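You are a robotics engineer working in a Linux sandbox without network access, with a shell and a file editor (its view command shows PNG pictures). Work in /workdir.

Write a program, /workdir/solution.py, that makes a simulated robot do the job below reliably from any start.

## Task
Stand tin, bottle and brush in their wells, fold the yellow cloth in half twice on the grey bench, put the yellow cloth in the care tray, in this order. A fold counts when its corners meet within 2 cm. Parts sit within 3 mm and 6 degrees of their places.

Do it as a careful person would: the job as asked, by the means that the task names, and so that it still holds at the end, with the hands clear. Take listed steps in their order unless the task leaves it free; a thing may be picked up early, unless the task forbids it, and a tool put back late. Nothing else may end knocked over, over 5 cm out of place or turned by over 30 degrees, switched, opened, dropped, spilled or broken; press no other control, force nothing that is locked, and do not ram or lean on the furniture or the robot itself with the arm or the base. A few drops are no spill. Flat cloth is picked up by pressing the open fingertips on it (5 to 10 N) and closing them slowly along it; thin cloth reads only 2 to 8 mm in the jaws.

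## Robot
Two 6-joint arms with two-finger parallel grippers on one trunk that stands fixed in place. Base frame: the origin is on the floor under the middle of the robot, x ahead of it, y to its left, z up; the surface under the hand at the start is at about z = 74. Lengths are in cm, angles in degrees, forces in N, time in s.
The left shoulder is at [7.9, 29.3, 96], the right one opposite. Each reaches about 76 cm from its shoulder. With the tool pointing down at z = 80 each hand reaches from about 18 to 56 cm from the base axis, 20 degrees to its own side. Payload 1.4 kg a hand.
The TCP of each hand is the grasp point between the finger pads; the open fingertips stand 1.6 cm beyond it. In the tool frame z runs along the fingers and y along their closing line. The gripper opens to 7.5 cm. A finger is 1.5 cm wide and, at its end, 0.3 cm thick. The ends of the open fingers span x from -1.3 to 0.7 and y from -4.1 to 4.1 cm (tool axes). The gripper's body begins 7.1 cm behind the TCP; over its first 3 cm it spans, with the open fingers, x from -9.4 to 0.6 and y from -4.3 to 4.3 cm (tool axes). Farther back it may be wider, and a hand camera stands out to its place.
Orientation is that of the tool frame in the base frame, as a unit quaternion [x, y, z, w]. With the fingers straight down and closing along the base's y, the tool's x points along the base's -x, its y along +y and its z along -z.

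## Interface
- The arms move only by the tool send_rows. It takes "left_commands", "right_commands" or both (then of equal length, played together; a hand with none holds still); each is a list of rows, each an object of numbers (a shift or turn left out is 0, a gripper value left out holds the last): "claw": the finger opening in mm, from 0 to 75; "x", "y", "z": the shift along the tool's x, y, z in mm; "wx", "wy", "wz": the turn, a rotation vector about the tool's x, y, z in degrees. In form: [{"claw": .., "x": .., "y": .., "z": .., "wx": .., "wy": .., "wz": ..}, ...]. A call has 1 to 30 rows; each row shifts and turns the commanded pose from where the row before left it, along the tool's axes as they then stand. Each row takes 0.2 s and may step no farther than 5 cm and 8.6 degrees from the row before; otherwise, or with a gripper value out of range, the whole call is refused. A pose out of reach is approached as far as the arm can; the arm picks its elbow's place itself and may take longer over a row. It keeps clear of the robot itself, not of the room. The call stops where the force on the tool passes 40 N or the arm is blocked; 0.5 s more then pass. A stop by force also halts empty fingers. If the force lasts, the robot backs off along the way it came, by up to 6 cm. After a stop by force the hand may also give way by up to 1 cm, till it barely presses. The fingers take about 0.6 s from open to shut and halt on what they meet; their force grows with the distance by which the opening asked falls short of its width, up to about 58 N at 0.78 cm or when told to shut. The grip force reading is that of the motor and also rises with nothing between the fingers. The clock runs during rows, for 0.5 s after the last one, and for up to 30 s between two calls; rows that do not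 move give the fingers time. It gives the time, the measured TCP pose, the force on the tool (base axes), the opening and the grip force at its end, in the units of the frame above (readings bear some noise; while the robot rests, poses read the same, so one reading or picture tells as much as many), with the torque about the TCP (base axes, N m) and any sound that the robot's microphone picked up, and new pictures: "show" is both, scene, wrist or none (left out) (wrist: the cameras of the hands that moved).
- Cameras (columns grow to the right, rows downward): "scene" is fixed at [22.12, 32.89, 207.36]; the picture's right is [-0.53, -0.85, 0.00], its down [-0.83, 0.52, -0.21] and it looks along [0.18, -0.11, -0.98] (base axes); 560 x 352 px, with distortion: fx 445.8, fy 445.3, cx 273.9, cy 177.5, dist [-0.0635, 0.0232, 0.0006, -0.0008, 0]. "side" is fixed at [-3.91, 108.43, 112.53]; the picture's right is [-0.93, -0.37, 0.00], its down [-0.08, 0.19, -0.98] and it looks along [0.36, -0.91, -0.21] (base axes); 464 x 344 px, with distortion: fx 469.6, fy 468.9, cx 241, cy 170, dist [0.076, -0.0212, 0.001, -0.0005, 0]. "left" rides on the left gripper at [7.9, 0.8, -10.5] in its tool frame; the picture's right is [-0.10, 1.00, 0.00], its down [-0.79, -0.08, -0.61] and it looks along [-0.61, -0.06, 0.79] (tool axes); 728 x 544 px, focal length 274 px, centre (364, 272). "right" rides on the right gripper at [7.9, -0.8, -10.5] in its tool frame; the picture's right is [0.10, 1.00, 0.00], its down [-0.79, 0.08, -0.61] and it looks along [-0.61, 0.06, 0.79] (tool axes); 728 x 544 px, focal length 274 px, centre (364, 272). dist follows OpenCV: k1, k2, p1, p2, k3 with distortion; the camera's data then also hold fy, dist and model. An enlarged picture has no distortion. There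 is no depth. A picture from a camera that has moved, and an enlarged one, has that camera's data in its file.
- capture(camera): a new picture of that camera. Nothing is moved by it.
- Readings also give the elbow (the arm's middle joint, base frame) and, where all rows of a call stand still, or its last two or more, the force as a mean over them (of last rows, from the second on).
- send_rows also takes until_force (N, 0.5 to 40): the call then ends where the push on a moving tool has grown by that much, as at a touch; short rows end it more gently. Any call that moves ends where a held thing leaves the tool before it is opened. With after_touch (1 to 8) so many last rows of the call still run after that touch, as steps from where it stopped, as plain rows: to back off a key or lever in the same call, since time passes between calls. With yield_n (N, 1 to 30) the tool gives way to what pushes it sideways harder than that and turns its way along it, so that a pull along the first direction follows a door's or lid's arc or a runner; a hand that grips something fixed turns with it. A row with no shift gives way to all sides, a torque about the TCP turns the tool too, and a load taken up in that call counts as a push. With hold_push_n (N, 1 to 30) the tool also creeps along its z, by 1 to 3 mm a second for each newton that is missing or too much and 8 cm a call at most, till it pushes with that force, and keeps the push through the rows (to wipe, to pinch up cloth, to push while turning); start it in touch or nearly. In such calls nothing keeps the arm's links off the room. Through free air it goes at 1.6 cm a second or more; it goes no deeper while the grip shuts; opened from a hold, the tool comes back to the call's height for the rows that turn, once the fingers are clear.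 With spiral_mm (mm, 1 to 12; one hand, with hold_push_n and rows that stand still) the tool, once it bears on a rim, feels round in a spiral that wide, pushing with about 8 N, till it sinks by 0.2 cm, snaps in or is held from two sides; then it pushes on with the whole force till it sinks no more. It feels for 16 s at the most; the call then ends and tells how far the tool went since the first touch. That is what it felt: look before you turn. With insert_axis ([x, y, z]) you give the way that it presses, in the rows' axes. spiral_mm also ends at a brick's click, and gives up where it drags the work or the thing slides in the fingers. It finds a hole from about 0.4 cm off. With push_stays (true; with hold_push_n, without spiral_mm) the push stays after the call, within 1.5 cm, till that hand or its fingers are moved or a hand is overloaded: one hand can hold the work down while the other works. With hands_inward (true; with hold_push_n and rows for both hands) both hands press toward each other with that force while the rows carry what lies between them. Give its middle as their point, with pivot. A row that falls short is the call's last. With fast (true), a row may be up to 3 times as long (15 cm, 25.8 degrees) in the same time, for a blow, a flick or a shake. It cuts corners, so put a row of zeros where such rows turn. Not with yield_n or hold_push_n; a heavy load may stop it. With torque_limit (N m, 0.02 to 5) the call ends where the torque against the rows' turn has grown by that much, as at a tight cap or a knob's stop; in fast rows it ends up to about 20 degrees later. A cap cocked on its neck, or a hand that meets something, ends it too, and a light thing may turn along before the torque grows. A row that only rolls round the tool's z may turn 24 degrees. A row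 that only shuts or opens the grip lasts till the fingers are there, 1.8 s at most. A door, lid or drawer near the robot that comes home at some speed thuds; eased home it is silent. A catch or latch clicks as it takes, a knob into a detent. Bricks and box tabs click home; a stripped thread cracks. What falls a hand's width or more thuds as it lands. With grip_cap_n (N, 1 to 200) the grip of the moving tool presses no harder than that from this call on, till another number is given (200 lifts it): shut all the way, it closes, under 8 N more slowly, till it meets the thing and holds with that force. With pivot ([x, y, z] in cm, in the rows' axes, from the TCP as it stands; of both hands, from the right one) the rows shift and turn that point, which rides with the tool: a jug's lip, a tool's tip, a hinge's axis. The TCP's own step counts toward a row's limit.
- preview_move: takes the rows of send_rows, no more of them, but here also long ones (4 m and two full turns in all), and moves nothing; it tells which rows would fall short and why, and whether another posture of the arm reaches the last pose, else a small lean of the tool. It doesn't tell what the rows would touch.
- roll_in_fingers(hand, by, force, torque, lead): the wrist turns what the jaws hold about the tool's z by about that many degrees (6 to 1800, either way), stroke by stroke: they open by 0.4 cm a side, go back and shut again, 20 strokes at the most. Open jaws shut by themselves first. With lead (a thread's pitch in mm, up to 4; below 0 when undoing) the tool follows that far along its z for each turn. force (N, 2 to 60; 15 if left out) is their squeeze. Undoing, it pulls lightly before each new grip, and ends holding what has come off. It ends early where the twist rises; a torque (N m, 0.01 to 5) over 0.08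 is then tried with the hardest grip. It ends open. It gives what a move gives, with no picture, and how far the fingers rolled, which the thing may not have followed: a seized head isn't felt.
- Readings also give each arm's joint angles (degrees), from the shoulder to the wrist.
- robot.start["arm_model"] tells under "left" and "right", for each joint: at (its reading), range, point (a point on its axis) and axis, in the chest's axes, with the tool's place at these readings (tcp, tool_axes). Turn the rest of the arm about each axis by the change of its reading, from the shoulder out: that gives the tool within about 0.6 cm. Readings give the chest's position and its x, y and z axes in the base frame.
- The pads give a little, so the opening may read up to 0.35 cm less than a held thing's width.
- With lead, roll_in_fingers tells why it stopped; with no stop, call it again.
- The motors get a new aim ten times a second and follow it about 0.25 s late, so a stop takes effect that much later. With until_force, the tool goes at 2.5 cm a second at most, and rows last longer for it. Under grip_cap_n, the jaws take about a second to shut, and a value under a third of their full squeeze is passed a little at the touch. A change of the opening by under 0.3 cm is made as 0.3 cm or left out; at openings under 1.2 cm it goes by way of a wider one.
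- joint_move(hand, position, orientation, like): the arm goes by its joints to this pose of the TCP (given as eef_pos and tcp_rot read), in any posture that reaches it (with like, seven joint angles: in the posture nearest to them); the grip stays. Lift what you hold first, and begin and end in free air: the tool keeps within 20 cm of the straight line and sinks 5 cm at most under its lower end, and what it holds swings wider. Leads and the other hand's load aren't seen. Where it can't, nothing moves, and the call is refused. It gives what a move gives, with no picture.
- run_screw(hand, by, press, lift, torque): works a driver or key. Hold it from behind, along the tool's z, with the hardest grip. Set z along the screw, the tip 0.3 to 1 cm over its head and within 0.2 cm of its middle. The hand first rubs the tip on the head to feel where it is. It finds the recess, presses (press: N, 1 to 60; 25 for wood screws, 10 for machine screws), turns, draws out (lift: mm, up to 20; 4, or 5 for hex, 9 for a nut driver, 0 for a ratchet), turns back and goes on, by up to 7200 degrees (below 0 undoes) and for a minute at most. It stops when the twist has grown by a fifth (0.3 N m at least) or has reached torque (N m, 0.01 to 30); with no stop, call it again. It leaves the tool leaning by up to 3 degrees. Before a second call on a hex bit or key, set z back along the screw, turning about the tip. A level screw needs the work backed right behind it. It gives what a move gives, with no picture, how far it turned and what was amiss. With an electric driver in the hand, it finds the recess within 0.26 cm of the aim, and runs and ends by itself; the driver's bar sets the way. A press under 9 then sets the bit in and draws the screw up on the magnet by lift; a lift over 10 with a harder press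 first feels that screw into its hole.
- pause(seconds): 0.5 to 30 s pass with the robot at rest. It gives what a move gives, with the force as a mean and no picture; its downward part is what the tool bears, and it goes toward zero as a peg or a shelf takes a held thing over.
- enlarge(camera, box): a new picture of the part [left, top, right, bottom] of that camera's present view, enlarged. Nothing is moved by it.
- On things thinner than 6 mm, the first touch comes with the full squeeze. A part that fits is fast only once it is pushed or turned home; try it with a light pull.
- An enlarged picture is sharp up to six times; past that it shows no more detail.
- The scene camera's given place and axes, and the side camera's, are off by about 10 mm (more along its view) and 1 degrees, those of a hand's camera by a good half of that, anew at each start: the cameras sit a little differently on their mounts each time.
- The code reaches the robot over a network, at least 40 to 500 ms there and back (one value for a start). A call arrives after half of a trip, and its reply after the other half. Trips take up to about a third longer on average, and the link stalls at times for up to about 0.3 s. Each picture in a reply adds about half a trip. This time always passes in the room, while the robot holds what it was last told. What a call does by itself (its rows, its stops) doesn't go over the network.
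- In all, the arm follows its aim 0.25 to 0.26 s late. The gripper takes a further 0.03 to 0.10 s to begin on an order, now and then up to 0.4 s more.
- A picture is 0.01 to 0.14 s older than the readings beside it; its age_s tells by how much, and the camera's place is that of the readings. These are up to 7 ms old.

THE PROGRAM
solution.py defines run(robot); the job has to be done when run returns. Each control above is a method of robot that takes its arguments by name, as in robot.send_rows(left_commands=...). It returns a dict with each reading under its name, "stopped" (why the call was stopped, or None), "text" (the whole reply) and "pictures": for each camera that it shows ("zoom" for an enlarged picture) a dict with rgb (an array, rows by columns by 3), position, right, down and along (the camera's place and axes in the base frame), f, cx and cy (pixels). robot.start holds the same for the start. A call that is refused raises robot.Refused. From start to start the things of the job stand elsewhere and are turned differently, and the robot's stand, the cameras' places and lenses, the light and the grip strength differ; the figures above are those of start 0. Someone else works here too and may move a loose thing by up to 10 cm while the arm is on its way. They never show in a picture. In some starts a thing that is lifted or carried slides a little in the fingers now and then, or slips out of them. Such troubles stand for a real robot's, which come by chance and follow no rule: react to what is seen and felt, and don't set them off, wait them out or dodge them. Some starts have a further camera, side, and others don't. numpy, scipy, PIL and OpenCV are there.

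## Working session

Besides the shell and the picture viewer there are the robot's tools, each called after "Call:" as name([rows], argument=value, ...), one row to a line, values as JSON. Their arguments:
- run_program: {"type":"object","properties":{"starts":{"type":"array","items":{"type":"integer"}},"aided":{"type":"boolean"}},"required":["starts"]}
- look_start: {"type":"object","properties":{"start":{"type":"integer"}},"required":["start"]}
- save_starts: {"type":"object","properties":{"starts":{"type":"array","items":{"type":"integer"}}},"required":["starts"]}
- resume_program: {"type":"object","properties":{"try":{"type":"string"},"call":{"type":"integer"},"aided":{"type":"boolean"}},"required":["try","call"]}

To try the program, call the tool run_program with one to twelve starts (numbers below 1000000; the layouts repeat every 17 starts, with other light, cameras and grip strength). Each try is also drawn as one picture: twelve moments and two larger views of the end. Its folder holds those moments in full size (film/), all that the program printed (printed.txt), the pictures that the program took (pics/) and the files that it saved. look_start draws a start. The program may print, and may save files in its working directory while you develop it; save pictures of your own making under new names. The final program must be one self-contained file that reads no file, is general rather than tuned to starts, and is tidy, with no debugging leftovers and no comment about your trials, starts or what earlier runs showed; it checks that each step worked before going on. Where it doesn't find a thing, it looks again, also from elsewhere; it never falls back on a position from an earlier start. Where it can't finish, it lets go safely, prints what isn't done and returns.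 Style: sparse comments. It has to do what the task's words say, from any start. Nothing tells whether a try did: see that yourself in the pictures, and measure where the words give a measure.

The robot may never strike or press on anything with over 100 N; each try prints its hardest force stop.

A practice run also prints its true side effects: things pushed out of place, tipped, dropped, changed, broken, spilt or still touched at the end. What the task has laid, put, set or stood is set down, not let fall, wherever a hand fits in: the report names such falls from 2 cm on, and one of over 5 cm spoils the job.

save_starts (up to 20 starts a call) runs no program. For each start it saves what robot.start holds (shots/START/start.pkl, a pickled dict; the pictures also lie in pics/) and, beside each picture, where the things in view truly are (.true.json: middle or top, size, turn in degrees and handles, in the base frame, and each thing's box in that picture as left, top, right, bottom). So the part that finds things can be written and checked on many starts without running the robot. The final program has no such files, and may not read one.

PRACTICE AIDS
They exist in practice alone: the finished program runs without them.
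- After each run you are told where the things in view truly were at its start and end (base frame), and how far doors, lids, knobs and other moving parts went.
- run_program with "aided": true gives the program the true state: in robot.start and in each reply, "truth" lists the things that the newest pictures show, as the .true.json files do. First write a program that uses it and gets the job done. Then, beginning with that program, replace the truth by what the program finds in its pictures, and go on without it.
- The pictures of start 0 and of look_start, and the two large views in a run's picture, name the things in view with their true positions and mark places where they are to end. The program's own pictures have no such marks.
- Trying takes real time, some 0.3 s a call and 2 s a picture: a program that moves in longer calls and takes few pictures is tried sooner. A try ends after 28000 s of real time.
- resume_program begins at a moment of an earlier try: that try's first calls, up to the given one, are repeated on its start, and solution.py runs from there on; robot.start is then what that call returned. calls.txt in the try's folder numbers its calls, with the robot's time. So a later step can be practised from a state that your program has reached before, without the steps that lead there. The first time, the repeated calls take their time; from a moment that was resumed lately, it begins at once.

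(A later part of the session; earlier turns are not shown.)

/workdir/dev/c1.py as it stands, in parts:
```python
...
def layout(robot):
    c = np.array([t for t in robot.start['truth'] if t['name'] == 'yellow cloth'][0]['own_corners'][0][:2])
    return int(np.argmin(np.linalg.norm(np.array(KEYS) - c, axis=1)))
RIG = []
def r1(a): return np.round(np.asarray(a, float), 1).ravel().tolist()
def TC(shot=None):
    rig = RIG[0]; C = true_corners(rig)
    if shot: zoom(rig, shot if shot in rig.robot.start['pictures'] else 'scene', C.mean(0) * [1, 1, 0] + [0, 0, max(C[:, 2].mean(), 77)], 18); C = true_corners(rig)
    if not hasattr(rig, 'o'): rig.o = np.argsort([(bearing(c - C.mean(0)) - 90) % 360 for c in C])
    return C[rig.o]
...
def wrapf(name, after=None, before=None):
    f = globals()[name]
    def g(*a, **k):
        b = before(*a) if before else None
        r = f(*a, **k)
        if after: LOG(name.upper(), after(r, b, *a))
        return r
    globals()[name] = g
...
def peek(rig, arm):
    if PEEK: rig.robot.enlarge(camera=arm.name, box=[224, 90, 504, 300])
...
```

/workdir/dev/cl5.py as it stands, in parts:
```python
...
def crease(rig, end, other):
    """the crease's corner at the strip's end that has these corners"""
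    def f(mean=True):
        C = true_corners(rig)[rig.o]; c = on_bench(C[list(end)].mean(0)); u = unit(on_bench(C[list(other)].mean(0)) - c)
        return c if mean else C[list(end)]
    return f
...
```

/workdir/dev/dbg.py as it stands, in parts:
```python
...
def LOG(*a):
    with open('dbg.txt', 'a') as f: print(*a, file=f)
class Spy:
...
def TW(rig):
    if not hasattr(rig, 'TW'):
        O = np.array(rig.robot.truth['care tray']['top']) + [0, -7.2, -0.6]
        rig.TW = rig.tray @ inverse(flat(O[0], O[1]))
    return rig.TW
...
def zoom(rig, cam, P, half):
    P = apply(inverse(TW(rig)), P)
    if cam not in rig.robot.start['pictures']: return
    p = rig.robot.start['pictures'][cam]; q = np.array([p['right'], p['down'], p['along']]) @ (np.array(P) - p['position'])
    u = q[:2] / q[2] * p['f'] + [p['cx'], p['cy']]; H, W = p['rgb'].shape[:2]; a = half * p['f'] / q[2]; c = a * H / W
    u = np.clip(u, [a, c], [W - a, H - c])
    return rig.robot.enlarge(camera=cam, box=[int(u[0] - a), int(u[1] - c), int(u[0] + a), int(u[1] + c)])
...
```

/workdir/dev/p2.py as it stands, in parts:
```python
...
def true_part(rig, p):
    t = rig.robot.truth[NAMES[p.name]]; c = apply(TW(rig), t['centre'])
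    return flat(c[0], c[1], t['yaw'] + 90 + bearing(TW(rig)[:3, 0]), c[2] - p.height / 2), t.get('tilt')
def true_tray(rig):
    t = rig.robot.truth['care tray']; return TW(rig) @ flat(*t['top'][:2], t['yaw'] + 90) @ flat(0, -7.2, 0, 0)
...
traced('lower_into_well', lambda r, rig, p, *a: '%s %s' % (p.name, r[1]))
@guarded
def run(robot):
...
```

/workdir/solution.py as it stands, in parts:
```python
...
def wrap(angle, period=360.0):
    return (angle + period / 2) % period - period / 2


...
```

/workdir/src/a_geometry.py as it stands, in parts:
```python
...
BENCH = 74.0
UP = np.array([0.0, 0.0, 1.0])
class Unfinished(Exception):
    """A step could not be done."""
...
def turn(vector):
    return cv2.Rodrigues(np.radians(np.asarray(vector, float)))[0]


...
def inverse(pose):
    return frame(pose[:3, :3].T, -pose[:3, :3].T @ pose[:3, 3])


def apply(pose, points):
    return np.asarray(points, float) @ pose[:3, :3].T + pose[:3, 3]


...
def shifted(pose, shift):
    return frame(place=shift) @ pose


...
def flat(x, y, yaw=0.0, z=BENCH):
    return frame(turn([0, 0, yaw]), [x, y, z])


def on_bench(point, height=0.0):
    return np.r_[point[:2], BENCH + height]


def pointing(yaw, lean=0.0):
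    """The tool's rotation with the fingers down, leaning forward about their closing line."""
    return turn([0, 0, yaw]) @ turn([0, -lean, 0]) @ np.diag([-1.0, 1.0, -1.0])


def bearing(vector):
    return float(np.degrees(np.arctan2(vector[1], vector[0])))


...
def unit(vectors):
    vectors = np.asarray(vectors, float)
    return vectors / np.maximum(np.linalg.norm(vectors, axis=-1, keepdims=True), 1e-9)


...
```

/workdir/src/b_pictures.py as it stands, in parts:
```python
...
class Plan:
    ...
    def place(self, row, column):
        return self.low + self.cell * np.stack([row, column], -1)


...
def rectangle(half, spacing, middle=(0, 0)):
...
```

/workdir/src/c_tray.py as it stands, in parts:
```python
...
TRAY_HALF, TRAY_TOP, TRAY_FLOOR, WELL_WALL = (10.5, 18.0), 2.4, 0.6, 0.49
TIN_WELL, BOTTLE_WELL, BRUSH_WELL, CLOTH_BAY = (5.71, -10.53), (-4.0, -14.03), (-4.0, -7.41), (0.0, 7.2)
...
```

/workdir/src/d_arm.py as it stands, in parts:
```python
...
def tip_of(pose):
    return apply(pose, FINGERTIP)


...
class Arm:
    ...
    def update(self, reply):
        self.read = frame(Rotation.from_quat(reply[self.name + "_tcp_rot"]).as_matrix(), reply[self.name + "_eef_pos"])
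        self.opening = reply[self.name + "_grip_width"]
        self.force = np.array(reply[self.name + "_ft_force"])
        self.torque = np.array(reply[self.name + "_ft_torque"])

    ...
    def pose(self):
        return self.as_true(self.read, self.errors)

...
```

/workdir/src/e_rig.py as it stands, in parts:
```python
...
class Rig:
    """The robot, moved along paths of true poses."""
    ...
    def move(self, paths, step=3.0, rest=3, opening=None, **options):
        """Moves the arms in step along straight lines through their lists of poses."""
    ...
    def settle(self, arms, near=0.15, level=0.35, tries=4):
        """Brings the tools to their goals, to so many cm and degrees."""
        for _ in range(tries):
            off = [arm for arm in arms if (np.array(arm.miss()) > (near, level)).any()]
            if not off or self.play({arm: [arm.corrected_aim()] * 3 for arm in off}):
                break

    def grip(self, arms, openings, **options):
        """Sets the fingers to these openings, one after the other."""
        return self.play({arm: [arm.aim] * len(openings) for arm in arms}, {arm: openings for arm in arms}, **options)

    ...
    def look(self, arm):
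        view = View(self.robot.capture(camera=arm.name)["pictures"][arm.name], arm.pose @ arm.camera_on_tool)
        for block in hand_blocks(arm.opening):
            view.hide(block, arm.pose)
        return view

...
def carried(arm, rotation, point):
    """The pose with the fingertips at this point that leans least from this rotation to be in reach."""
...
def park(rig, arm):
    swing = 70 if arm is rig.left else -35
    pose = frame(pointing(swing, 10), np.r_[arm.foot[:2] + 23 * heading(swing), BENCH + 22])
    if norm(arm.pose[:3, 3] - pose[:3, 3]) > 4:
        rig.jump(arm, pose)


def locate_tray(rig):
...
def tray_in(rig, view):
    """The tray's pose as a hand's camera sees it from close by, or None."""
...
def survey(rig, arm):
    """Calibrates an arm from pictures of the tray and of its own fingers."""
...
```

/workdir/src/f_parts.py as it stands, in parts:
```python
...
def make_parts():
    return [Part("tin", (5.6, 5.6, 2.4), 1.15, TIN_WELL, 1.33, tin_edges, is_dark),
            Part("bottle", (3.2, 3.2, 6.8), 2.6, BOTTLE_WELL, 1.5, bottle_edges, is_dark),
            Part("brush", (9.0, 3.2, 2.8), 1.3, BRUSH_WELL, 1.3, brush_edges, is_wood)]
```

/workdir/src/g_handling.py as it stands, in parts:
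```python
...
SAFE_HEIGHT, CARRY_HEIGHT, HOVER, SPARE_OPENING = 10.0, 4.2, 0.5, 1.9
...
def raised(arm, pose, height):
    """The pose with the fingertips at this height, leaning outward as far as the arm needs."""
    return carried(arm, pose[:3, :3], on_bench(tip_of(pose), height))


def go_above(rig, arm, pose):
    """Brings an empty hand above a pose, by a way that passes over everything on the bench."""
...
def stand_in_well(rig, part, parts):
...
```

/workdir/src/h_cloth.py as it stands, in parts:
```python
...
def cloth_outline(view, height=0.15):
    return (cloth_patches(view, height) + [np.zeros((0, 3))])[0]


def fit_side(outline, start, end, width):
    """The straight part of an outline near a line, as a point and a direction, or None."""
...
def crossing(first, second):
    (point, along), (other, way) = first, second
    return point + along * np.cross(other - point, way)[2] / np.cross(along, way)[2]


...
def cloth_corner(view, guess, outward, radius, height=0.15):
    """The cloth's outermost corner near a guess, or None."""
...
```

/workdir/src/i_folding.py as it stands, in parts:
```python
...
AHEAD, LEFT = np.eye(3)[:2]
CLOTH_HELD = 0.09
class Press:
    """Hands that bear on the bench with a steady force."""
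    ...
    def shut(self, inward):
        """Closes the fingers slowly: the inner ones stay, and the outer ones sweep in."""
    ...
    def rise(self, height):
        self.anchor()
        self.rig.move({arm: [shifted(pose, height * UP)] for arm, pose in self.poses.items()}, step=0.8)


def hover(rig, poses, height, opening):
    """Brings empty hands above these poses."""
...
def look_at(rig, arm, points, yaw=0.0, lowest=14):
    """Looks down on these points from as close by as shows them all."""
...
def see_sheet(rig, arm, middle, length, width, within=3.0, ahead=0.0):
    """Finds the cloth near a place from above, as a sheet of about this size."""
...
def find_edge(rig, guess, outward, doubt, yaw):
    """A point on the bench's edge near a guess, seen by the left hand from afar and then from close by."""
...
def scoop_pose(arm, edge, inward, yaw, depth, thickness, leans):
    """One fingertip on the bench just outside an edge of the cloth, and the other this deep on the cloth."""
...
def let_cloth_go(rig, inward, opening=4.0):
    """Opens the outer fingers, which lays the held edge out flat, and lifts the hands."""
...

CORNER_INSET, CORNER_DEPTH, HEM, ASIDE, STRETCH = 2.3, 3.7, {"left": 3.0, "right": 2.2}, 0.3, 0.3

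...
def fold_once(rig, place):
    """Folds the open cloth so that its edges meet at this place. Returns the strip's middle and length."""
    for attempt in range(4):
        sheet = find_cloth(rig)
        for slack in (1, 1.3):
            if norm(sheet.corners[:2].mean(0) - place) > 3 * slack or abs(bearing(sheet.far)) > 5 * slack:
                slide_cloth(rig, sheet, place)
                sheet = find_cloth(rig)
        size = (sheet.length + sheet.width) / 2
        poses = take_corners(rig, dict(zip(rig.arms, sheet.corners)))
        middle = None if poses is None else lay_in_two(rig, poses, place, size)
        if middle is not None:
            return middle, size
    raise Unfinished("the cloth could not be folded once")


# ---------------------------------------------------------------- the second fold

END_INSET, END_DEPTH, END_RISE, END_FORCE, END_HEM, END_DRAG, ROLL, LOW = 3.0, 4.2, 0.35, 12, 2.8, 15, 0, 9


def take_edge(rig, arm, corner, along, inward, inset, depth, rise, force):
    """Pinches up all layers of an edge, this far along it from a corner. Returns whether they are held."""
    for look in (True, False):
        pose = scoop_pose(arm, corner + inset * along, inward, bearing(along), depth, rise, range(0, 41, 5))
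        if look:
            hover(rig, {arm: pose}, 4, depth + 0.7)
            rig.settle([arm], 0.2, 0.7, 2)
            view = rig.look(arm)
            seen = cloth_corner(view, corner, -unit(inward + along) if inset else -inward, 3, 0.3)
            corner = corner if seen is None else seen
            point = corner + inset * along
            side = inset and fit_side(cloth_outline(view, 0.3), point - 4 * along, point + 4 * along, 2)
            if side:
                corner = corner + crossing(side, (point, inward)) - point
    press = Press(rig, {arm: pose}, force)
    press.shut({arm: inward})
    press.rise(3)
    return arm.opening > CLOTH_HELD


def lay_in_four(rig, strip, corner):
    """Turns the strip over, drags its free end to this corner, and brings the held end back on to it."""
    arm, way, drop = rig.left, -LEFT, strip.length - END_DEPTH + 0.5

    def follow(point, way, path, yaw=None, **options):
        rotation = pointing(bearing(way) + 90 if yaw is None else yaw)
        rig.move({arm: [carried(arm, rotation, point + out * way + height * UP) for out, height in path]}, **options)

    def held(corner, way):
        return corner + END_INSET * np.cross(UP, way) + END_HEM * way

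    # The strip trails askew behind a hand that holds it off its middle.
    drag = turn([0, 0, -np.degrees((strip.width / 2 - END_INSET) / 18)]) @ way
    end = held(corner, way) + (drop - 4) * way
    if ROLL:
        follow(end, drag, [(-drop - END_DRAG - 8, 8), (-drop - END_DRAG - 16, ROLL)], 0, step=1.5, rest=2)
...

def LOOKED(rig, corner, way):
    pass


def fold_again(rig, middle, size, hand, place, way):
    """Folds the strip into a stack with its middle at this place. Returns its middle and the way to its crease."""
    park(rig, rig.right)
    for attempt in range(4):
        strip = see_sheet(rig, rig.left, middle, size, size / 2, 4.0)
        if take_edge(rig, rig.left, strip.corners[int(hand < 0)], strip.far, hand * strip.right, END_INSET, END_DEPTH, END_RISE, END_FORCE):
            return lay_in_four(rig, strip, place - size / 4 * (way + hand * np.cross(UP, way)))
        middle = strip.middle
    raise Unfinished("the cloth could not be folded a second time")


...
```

```bash
cd /workdir; python3 - <<'E'
s=open('src/i_folding.py').read()
i=s.index('# ---------------------------------------------------------------- the second fold')
s=s[:i].replace('{"left": 3.0, "right": 2.2}, 0.3, 0.3','{"left": 4.0, "right": 2.6}, 0.1, 0.3')
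s+='''# ---------------------------------------------------------------- the second fold

END_INSET, END_DEPTH, END_HEM, END_ASIDE, DRAG_HEIGHT = 4.5, 4.2, 2.8, -0.6, 7.0


def take_edge(rig, arm, corner, along, inward, inset, depth, thickness, force):
    """Pinches up all layers of an edge, this far along it from a corner. Returns whether they are held."""
    def scoop():
        return scoop_pose(arm, corner + inset * along, inward, bearing(along), depth, thickness, range(0, 41, 5))

    hover(rig, {arm: scoop()}, 4, depth + 0.7)
    rig.settle([arm], 0.2, 0.7, 2)
    view = rig.look(arm)
    seen = cloth_corner(view, corner, -unit(inward + along), 3, 0.3)
    corner = corner if seen is None else seen
    point = corner + inset * along
    side = fit_side(cloth_outline(view, 0.3), point - 4 * along, point + 4 * along, 2)
    if side:
        corner = corner + crossing(side, (point, inward)) - point
    elif seen is None:
        return False
    press = Press(rig, {arm: scoop()}, force)
    press.shut({arm: inward})
    press.rise(3)
    if arm.opening < CLOTH_HELD:
        let_cloth_go(rig, {arm: inward})
        return False
    return True


def carry_end(rig, point, way, path, **options):
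    """Takes the strip's held end through places that lie so far along a way from a point, and so high."""
    rotation = pointing(bearing(way) + 90)
    rig.move({rig.left: [carried(rig.left, rotation, point + out * way + height * UP) for out, height in path]}, **options)
    if rig.left.opening < CLOTH_HELD:
        raise Unfinished("the cloth slipped out of the left hand")


def turn_strip_over(rig, strip, edge, corner):
    """Hangs the strip beside the bench and draws it back over the edge, until its free end is at this corner."""
    way, drop = -LEFT, strip.length - END_DEPTH + 0.5
    end = corner + END_INSET * AHEAD + (END_HEM + drop - 4) * way
    # The strip trails askew behind a hand that holds it off its middle.
    brink = crossing((end, way - (strip.width / 2 - END_INSET) / 44 * AHEAD), (edge, AHEAD))
    carry_end(rig, brink, way, [(-3, drop - 6), (-4, drop + 3), (-10, drop + 3), (-10, 12)], step=2.0, rest=2)
    carry_end(rig, brink, way, [(0, 8), (12, DRAG_HEIGHT), (26, DRAG_HEIGHT)], step=1.5, rest=0)
    carry_end(rig, end, way, [(0, DRAG_HEIGHT)], step=1.5, rest=2)


def find_free_end(rig, corner):
    """Brings the held end back toward the free end. Returns that end's near corner and the way from it, or None."""
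    way = -LEFT
    for stop, radius in (((15, 11.5), 10), ((8, 9.5), 5), ((4, 6.3), 3)):
        along = np.cross(UP, way)
        carry_end(rig, corner + END_INSET * along + END_HEM * way, way, [stop], step=1.2)
        view = rig.look(rig.left)
        seen = cloth_corner(view, corner, -unit(way + along), radius, 0.3)
        if seen is not None:
            corner = seen
            side = fit_side(cloth_outline(view, 0.3), corner + 0.5 * along, corner + 14 * along, 2.5)
            way = np.cross(side[1], UP) if side and radius > 3 else way
    return None if seen is None else (corner, way)


def lay_in_four(rig, strip, edge, place):
    """Lays the held end of the strip on its free end, near this place. Returns the stack's middle and the way to its crease."""
    arm = rig.left
    for attempt in range(3):
        carry_end(rig, on_bench(tip_of(arm.pose)), -LEFT, [(0, 7)], step=1.2, rest=0)
        turn_strip_over(rig, strip, edge, place)
        free_end = find_free_end(rig, place)
        if free_end:
            break
    else:
        raise Unfinished("the strip's free end would not lie flat")
    corner, way = free_end
    along = np.cross(UP, way)
    carry_end(rig, corner + (END_INSET + END_ASIDE) * along + END_HEM * way, way, [(2.2, 4.5), (0.5, 2.9), (0, 2.1)], step=1.0)
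    rig.settle([arm], 0.15, 1.0, 2)
    let_cloth_go(rig, {arm: way}, 4.5)
    return corner + strip.width / 2 * (way + along), way


def fold_again(rig, strip, place):
    """Folds the strip so that the cloth's corners meet near this place. Returns the stack."""
    edge = find_edge(rig, on_bench([strip.middle[0], 52]), LEFT, 14, 0)
    for attempt in range(4):
        if take_edge(rig, rig.left, strip.corners[0], strip.far, strip.right, END_INSET, END_DEPTH, 0.35, 12):
            middle, way = lay_in_four(rig, strip, edge, place)
            return see_sheet(rig, rig.left, middle, strip.width, strip.width, ahead=bearing(way) + 90)
        strip = see_sheet(rig, rig.left, strip.middle, strip.length, strip.width)
    raise Unfinished("the strip's end could not be picked up")


# ---------------------------------------------------------------- laying the cloth in the tray

CREASE_DEPTH, TOW_HEIGHT = 3.4, 5.0


def lay_in_tray(rig, stack):
    """Tows the stack by its crease over the tray's rim, and lays it down in the bay."""
    arm = rig.right
    park(rig, rig.left)
    for attempt in range(3):
        stack = see_sheet(rig, arm, stack.middle, stack.length, stack.width, ahead=bearing(stack.far))
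        if take_edge(rig, arm, stack.corners[1], stack.far, -stack.right, stack.width / 2, CREASE_DEPTH, 1.0, 9):
            break
    else:
        raise Unfinished("the folded cloth could not be picked up")
    way = -rig.tray[:3, 1]
    rotation = turn([0, 0, bearing(way) - bearing(stack.right)]) @ arm.pose[:3, :3]
    end = apply(rig.tray, np.r_[CLOTH_BAY + [0.7, 0], TRAY_FLOOR]) + (stack.length / 2 - 1.8) * way
    rig.move({arm: [raised(arm, shifted(arm.pose, stack.right), TOW_HEIGHT + 0.5)]}, step=1.2, rest=0)
    path = [(15, TOW_HEIGHT), (4, TOW_HEIGHT), (1.5, 3.5), (0, 1.8)]
    rig.move({arm: [carried(arm, rotation, end - back * way + height * UP) for back, height in path]}, step=1.2)
    rig.settle([arm], 0.2, 1.0, 2)
    rig.grip([arm], [1.5, 3, 4, 4])
    rig.move({arm: [raised(arm, shifted(arm.pose, 0.5 * way), 14)]}, step=1.2)


def is_in_tray(rig):
    middle = apply(rig.tray, np.r_[CLOTH_BAY, 0])
    view = look_at(rig, rig.right, apply(flat(*middle[:2]), np.mgrid[-11:12:22, -11:12:22, 0:1].reshape(3, -1).T))
    tray = tray_in(rig, view)
    outline = apply(inverse(rig.tray if tray is None else tray), cloth_outline(view, 1.2))
    return len(outline) > 100 and (np.abs(outline[:, :2] - CLOTH_BAY) < 11).all()


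def folding_corner(rig):
    """The near right corner of the free part of the bench, between the robot and the tray."""
    near = find_edge(rig, on_bench([27, 22]), -AHEAD, 12, -70)[0]
    rim = apply(rig.tray, rectangle(TRAY_HALF, 2)[0] @ np.eye(3)[:2])[:, 1].max()
    return on_bench([max(near + 5, 30), max(rim + 4, -3)])
'''
s=s.replace('''    """Folds the open cloth so that its edges meet at this place. Returns the strip's middle and length."""''','''    """Folds the open cloth so that its edges meet at this place. Returns the strip."""''')
s=s.replace('''            return middle, size
''','''            park(rig, rig.right)
            return see_sheet(rig, rig.left, middle, size, size / 2)
''')
open('src/i_folding.py','w').write(s)
open('src/j_job.py','w').write('''# ---------------------------------------------------------------- the job

STEPS = ["stand the tin in its well", "stand the bottle in its well", "stand the brush in its well",
         "fold the cloth once", "fold the cloth a second time", "put the cloth in the tray"]


def work(rig):
    """Does the steps in their order, and yields after each."""
    locate_tray(rig)
    park(rig, rig.left)
    survey(rig, rig.right)
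    parts = make_parts()
    for part in parts:
        stand_in_well(rig, part, parts)
        yield
    go_above(rig, rig.right, rig.right.pose)
    park(rig, rig.right)
    survey(rig, rig.left)
    corner = folding_corner(rig)
    strip = fold_once(rig, corner + 15 * LEFT)
    yield
    stack = fold_again(rig, strip, corner + 16.5 * LEFT)
    yield
    lay_in_tray(rig, stack)
    if not is_in_tray(rig):
        raise Unfinished("the cloth does not lie within the tray")
    yield


def withdraw(rig):
    """Sets down whatever a hand still holds, and takes the hands clear."""
    for arm in rig.arms:
        if arm.squeezing and arm.opening > CLOTH_HELD:
            point = on_bench(tip_of(arm.pose))
            point[1] = min(point[1], 30)
            height = tip_of(arm.pose)[2] - BENCH
            rig.move({arm: [carried(arm, arm.pose[:3, :3], point + z * UP) for z in (height, 1.2)]}, step=0.5, until_force=8)
            rig.grip([arm], [arm.opening + 1.5] * 4)
        if tip_of(arm.pose)[2] < BENCH + SAFE_HEIGHT:
            rig.move({arm: [raised(arm, arm.pose, SAFE_HEIGHT + 2)]}, step=1.2)
        park(rig, arm)


def run(robot):
    rig, done = Rig(robot), 0
    try:
        for _ in work(rig):
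            done += 1
    except (Unfinished, robot.Refused) as reason:
        print("Not done: %s (%s)." % (", ".join(STEPS[done:]), reason))
    else:
        print("All steps are done.")
    try:
        withdraw(rig)
    except (Unfinished, robot.Refused) as reason:
        print("The hands could not be taken clear (%s)." % reason)
''')
s=open('src/d_arm.py').read()
s=s.replace('''        self.force = np.array(''','''        self.squeezing = reply[self.name + "_gripper_force"] > 10
        self.force = np.array(''')
open('src/d_arm.py','w').write(s)
E
cat dev/build.sh; sed -n 1,18p src/a_geometry.py; sed -n 1,20p src/c_tray.py; tail -3 dev/p2.py | cut -c200-; cat dev/psum.sh
```

```text
#!/bin/bash
# usage: build.sh [extra dev file]
cd /workdir; cat src/*.py > solution.py
for f in "$@"; do cat $f >> solution.py; done
"""Stands tin, bottle and brush in their wells, folds the cloth twice and lays it in the tray.

Lengths are in cm and angles in degrees. Poses are 4x4 matrices in a frame in which the bench is
level at BENCH. The cameras and the arms are calibrated against the tray while the program runs.
"""
import itertools

import cv2
import numpy as np
from scipy.ndimage import map_coordinates
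from scipy.optimize import least_squares
from scipy.spatial.transform import Rotation

BENCH = 74.0
UP = np.array([0.0, 0.0, 1.0])


class Unfinished(Exception):
# ---------------------------------------------------------------- the tray

TRAY_HALF, TRAY_TOP, TRAY_FLOOR, WELL_WALL = (10.5, 18.0), 2.4, 0.6, 0.49
TIN_WELL, BOTTLE_WELL, BRUSH_WELL, CLOTH_BAY = (5.71, -10.53), (-4.0, -14.03), (-4.0, -7.41), (0.0, 7.2)
TO_BROWN, TO_PALE = (1.0, -1.0, 0.0), (-0.25, 0.35, 0.35)


def tray_edges(eye):
    model = [wall_outline(rectangle(TRAY_HALF, 0.8), 0, TRAY_TOP, eye, TO_PALE)]
    for outside in (0, 1):
        wall = outside * WELL_WALL
        for (points, normals), top in ((circle(2.89 + wall, 40, TIN_WELL), 1.33),
                                       (circle(1.68 + wall, 28, BOTTLE_WELL), 1.5),
                                       (rectangle((4.62 + wall, 1.72 + wall), 0.6, BRUSH_WELL), 1.3)):
            model.append(wall_outline((points, normals * (2 * outside - 1)), TRAY_FLOOR, top, eye, TO_BROWN))
    return np.concatenate(model)


def beyond_tray(tray, places):
    """How far places lie outside the tray's outline."""


ot.start['truth'] if t['name'] == 'care tray'][0]['top'][:2]) + [0, -7.2])))[:2, 3])
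#!/bin/bash
for d in $(ls -d runs/$1_start* | sort -t t -k3 -n); do echo -n "${d#*start}: "; grep -E '^(DONE|UNF|SLID|PUT_BACK|PICK_UP.*None|(CARRY|LOWER).*False$|.*MISSING|[A-Za-z]*Error)|spiral|left the tool' $d/dbg.txt | sed -E 's/.*spiral.*/spiral/; s/.*t=([0-9.]*) real.*p=(\[[^]]*\]).*left the tool.*/SLIP \2/; s/ +/ /g; s/DONE.*\] \[/DONE tray [/' | cut -c1-90 | tr '\n' '|'; echo; done
python3 - $1 <<'E'
import glob,re,sys,numpy as np
for n in ('tin','bottle','brush'):
    E=[];S=[];T=[]
    for f in glob.glob('runs/%s_start*/dbg.txt'%sys.argv[1]):
        for l in open(f):
            if l.startswith('TRAY_BEHIND '+n+' seen'):
                a=[np.array(x.split(),float) for x in re.findall(r'\[([^\]]*)\]',l)]; (E if a[1][2]>0.9 else S).append(a[2])
                if a[1][2]<0.1: T.append(a[1][:2])
    if E and S: print(n,len(E),np.mean(E,0).round(2),np.std(E,0).round(2),len(S),np.mean(S,0).round(2),np.std(S,0).round(2),'rest',np.mean(T,0).round(2))
E
```

```bash
cd /workdir; sed -i 's/np.r_\[CLOTH_BAY + \[0.7, 0\], TRAY_FLOOR\]/[CLOTH_BAY[0] + 0.7, CLOTH_BAY[1], TRAY_FLOOR]/' src/i_folding.py
python3 - <<'E'
p=open('dev/p2.py').read(); p=p[:p.index('@guarded')]
c=open('dev/c1.py').read(); c=c[:c.index('def LOOKED')]
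w='''
def _landed(r, b, rig, strip, edge, corner):
    C = TC('side'); return r1((C[2] - corner)[:2]), 'free', r1(np.array([-LEFT, AHEAD, UP]) @ (C[1] - C[2]))
wrapf('turn_strip_over', _landed)
def _four(r, b, rig, *a):
    rig.way = r[1]; peek(rig, rig.left); return stack(r[1], 'side'), 'dir %.0f' % bearing(r[1])
wrapf('lay_in_four', _four)
wrapf('see_sheet', lambda r, b, *a: r1([r.length, r.width]))
wrapf('is_in_tray', lambda r, b, rig: (r, stack(-LEFT), 'at', r1(apply(inverse(rig.tray), TC().mean(0)))))
_locate = locate_tray
def locate_tray(rig):
    _locate(rig); RIG.append(rig); TW(rig); TC(); rig.k = layout(rig.robot); rig.tray0 = true_tray(rig)
def part_report(rig):
    out = []
    for p in make_parts():
        g, tilt = true_part(rig, p); m = inverse(true_tray(rig) @ p.seat) @ g
        out.append((p.name, r1(m[:3, 3]), tilt) + (() if p.round else (round(wrap(bearing(m[:3, 0]), 180)),)))
    return out, 'tray', r1((true_tray(rig) - rig.tray0)[:2, 3])
_run = run
def print(*a): LOG('PRINT', *a)
@guarded
def run(robot):
    robot = Spy(robot); _run(robot)
    rig = RIG[0]; zoom(rig, 'scene', rig.tray[:3, 3], 28); LOG('END', part_report(rig), stack(-LEFT))
'''
open('dev/w1.py','w').write(p+c+w)
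open('dev/nop.py','w').write('''
def stand_in_well(*a): pass
''')
E
cat > dev/wsum.sh <<'E'
#!/bin/bash
# one block per start: parts events, cloth measures
for d in $(ls -d runs/$1_start* | sort -t t -k3 -n); do echo -n "== ${d#*start}: "; grep -E '^(SLID|PUT_BACK|PICK_UP.*None|(CARRY|LOWER).*False$)|spiral|left the tool' $d/dbg.txt | grep -v -E 'w=[12]\.[0-9]* g=[0-9] ' | sed -E 's/.*spiral.*/spiral/; s/.*#([0-9]*) .*left the tool.*/SLIP#\1/; s/ +/ /g' | cut -c1-40 | tr '\n' '|'; echo
grep -E "^(${2:-LAY_IN_TWO|TURN_STRIP|LAY_IN_FOUR|IS_IN|V })|^PRINT Not|^PRINT The|^UNF|Error" $d/dbg.txt | sed -e 's/[][(),{}:]//g' | tr -d "'" | cut -c1-190; done
E
chmod +x dev/wsum.sh; dev/build.sh dev/dbg.py dev/w1.py; python3 -c "import solution"; python3 -m pyflakes solution.py 2>/dev/null | head
```

```text
(no output)
```

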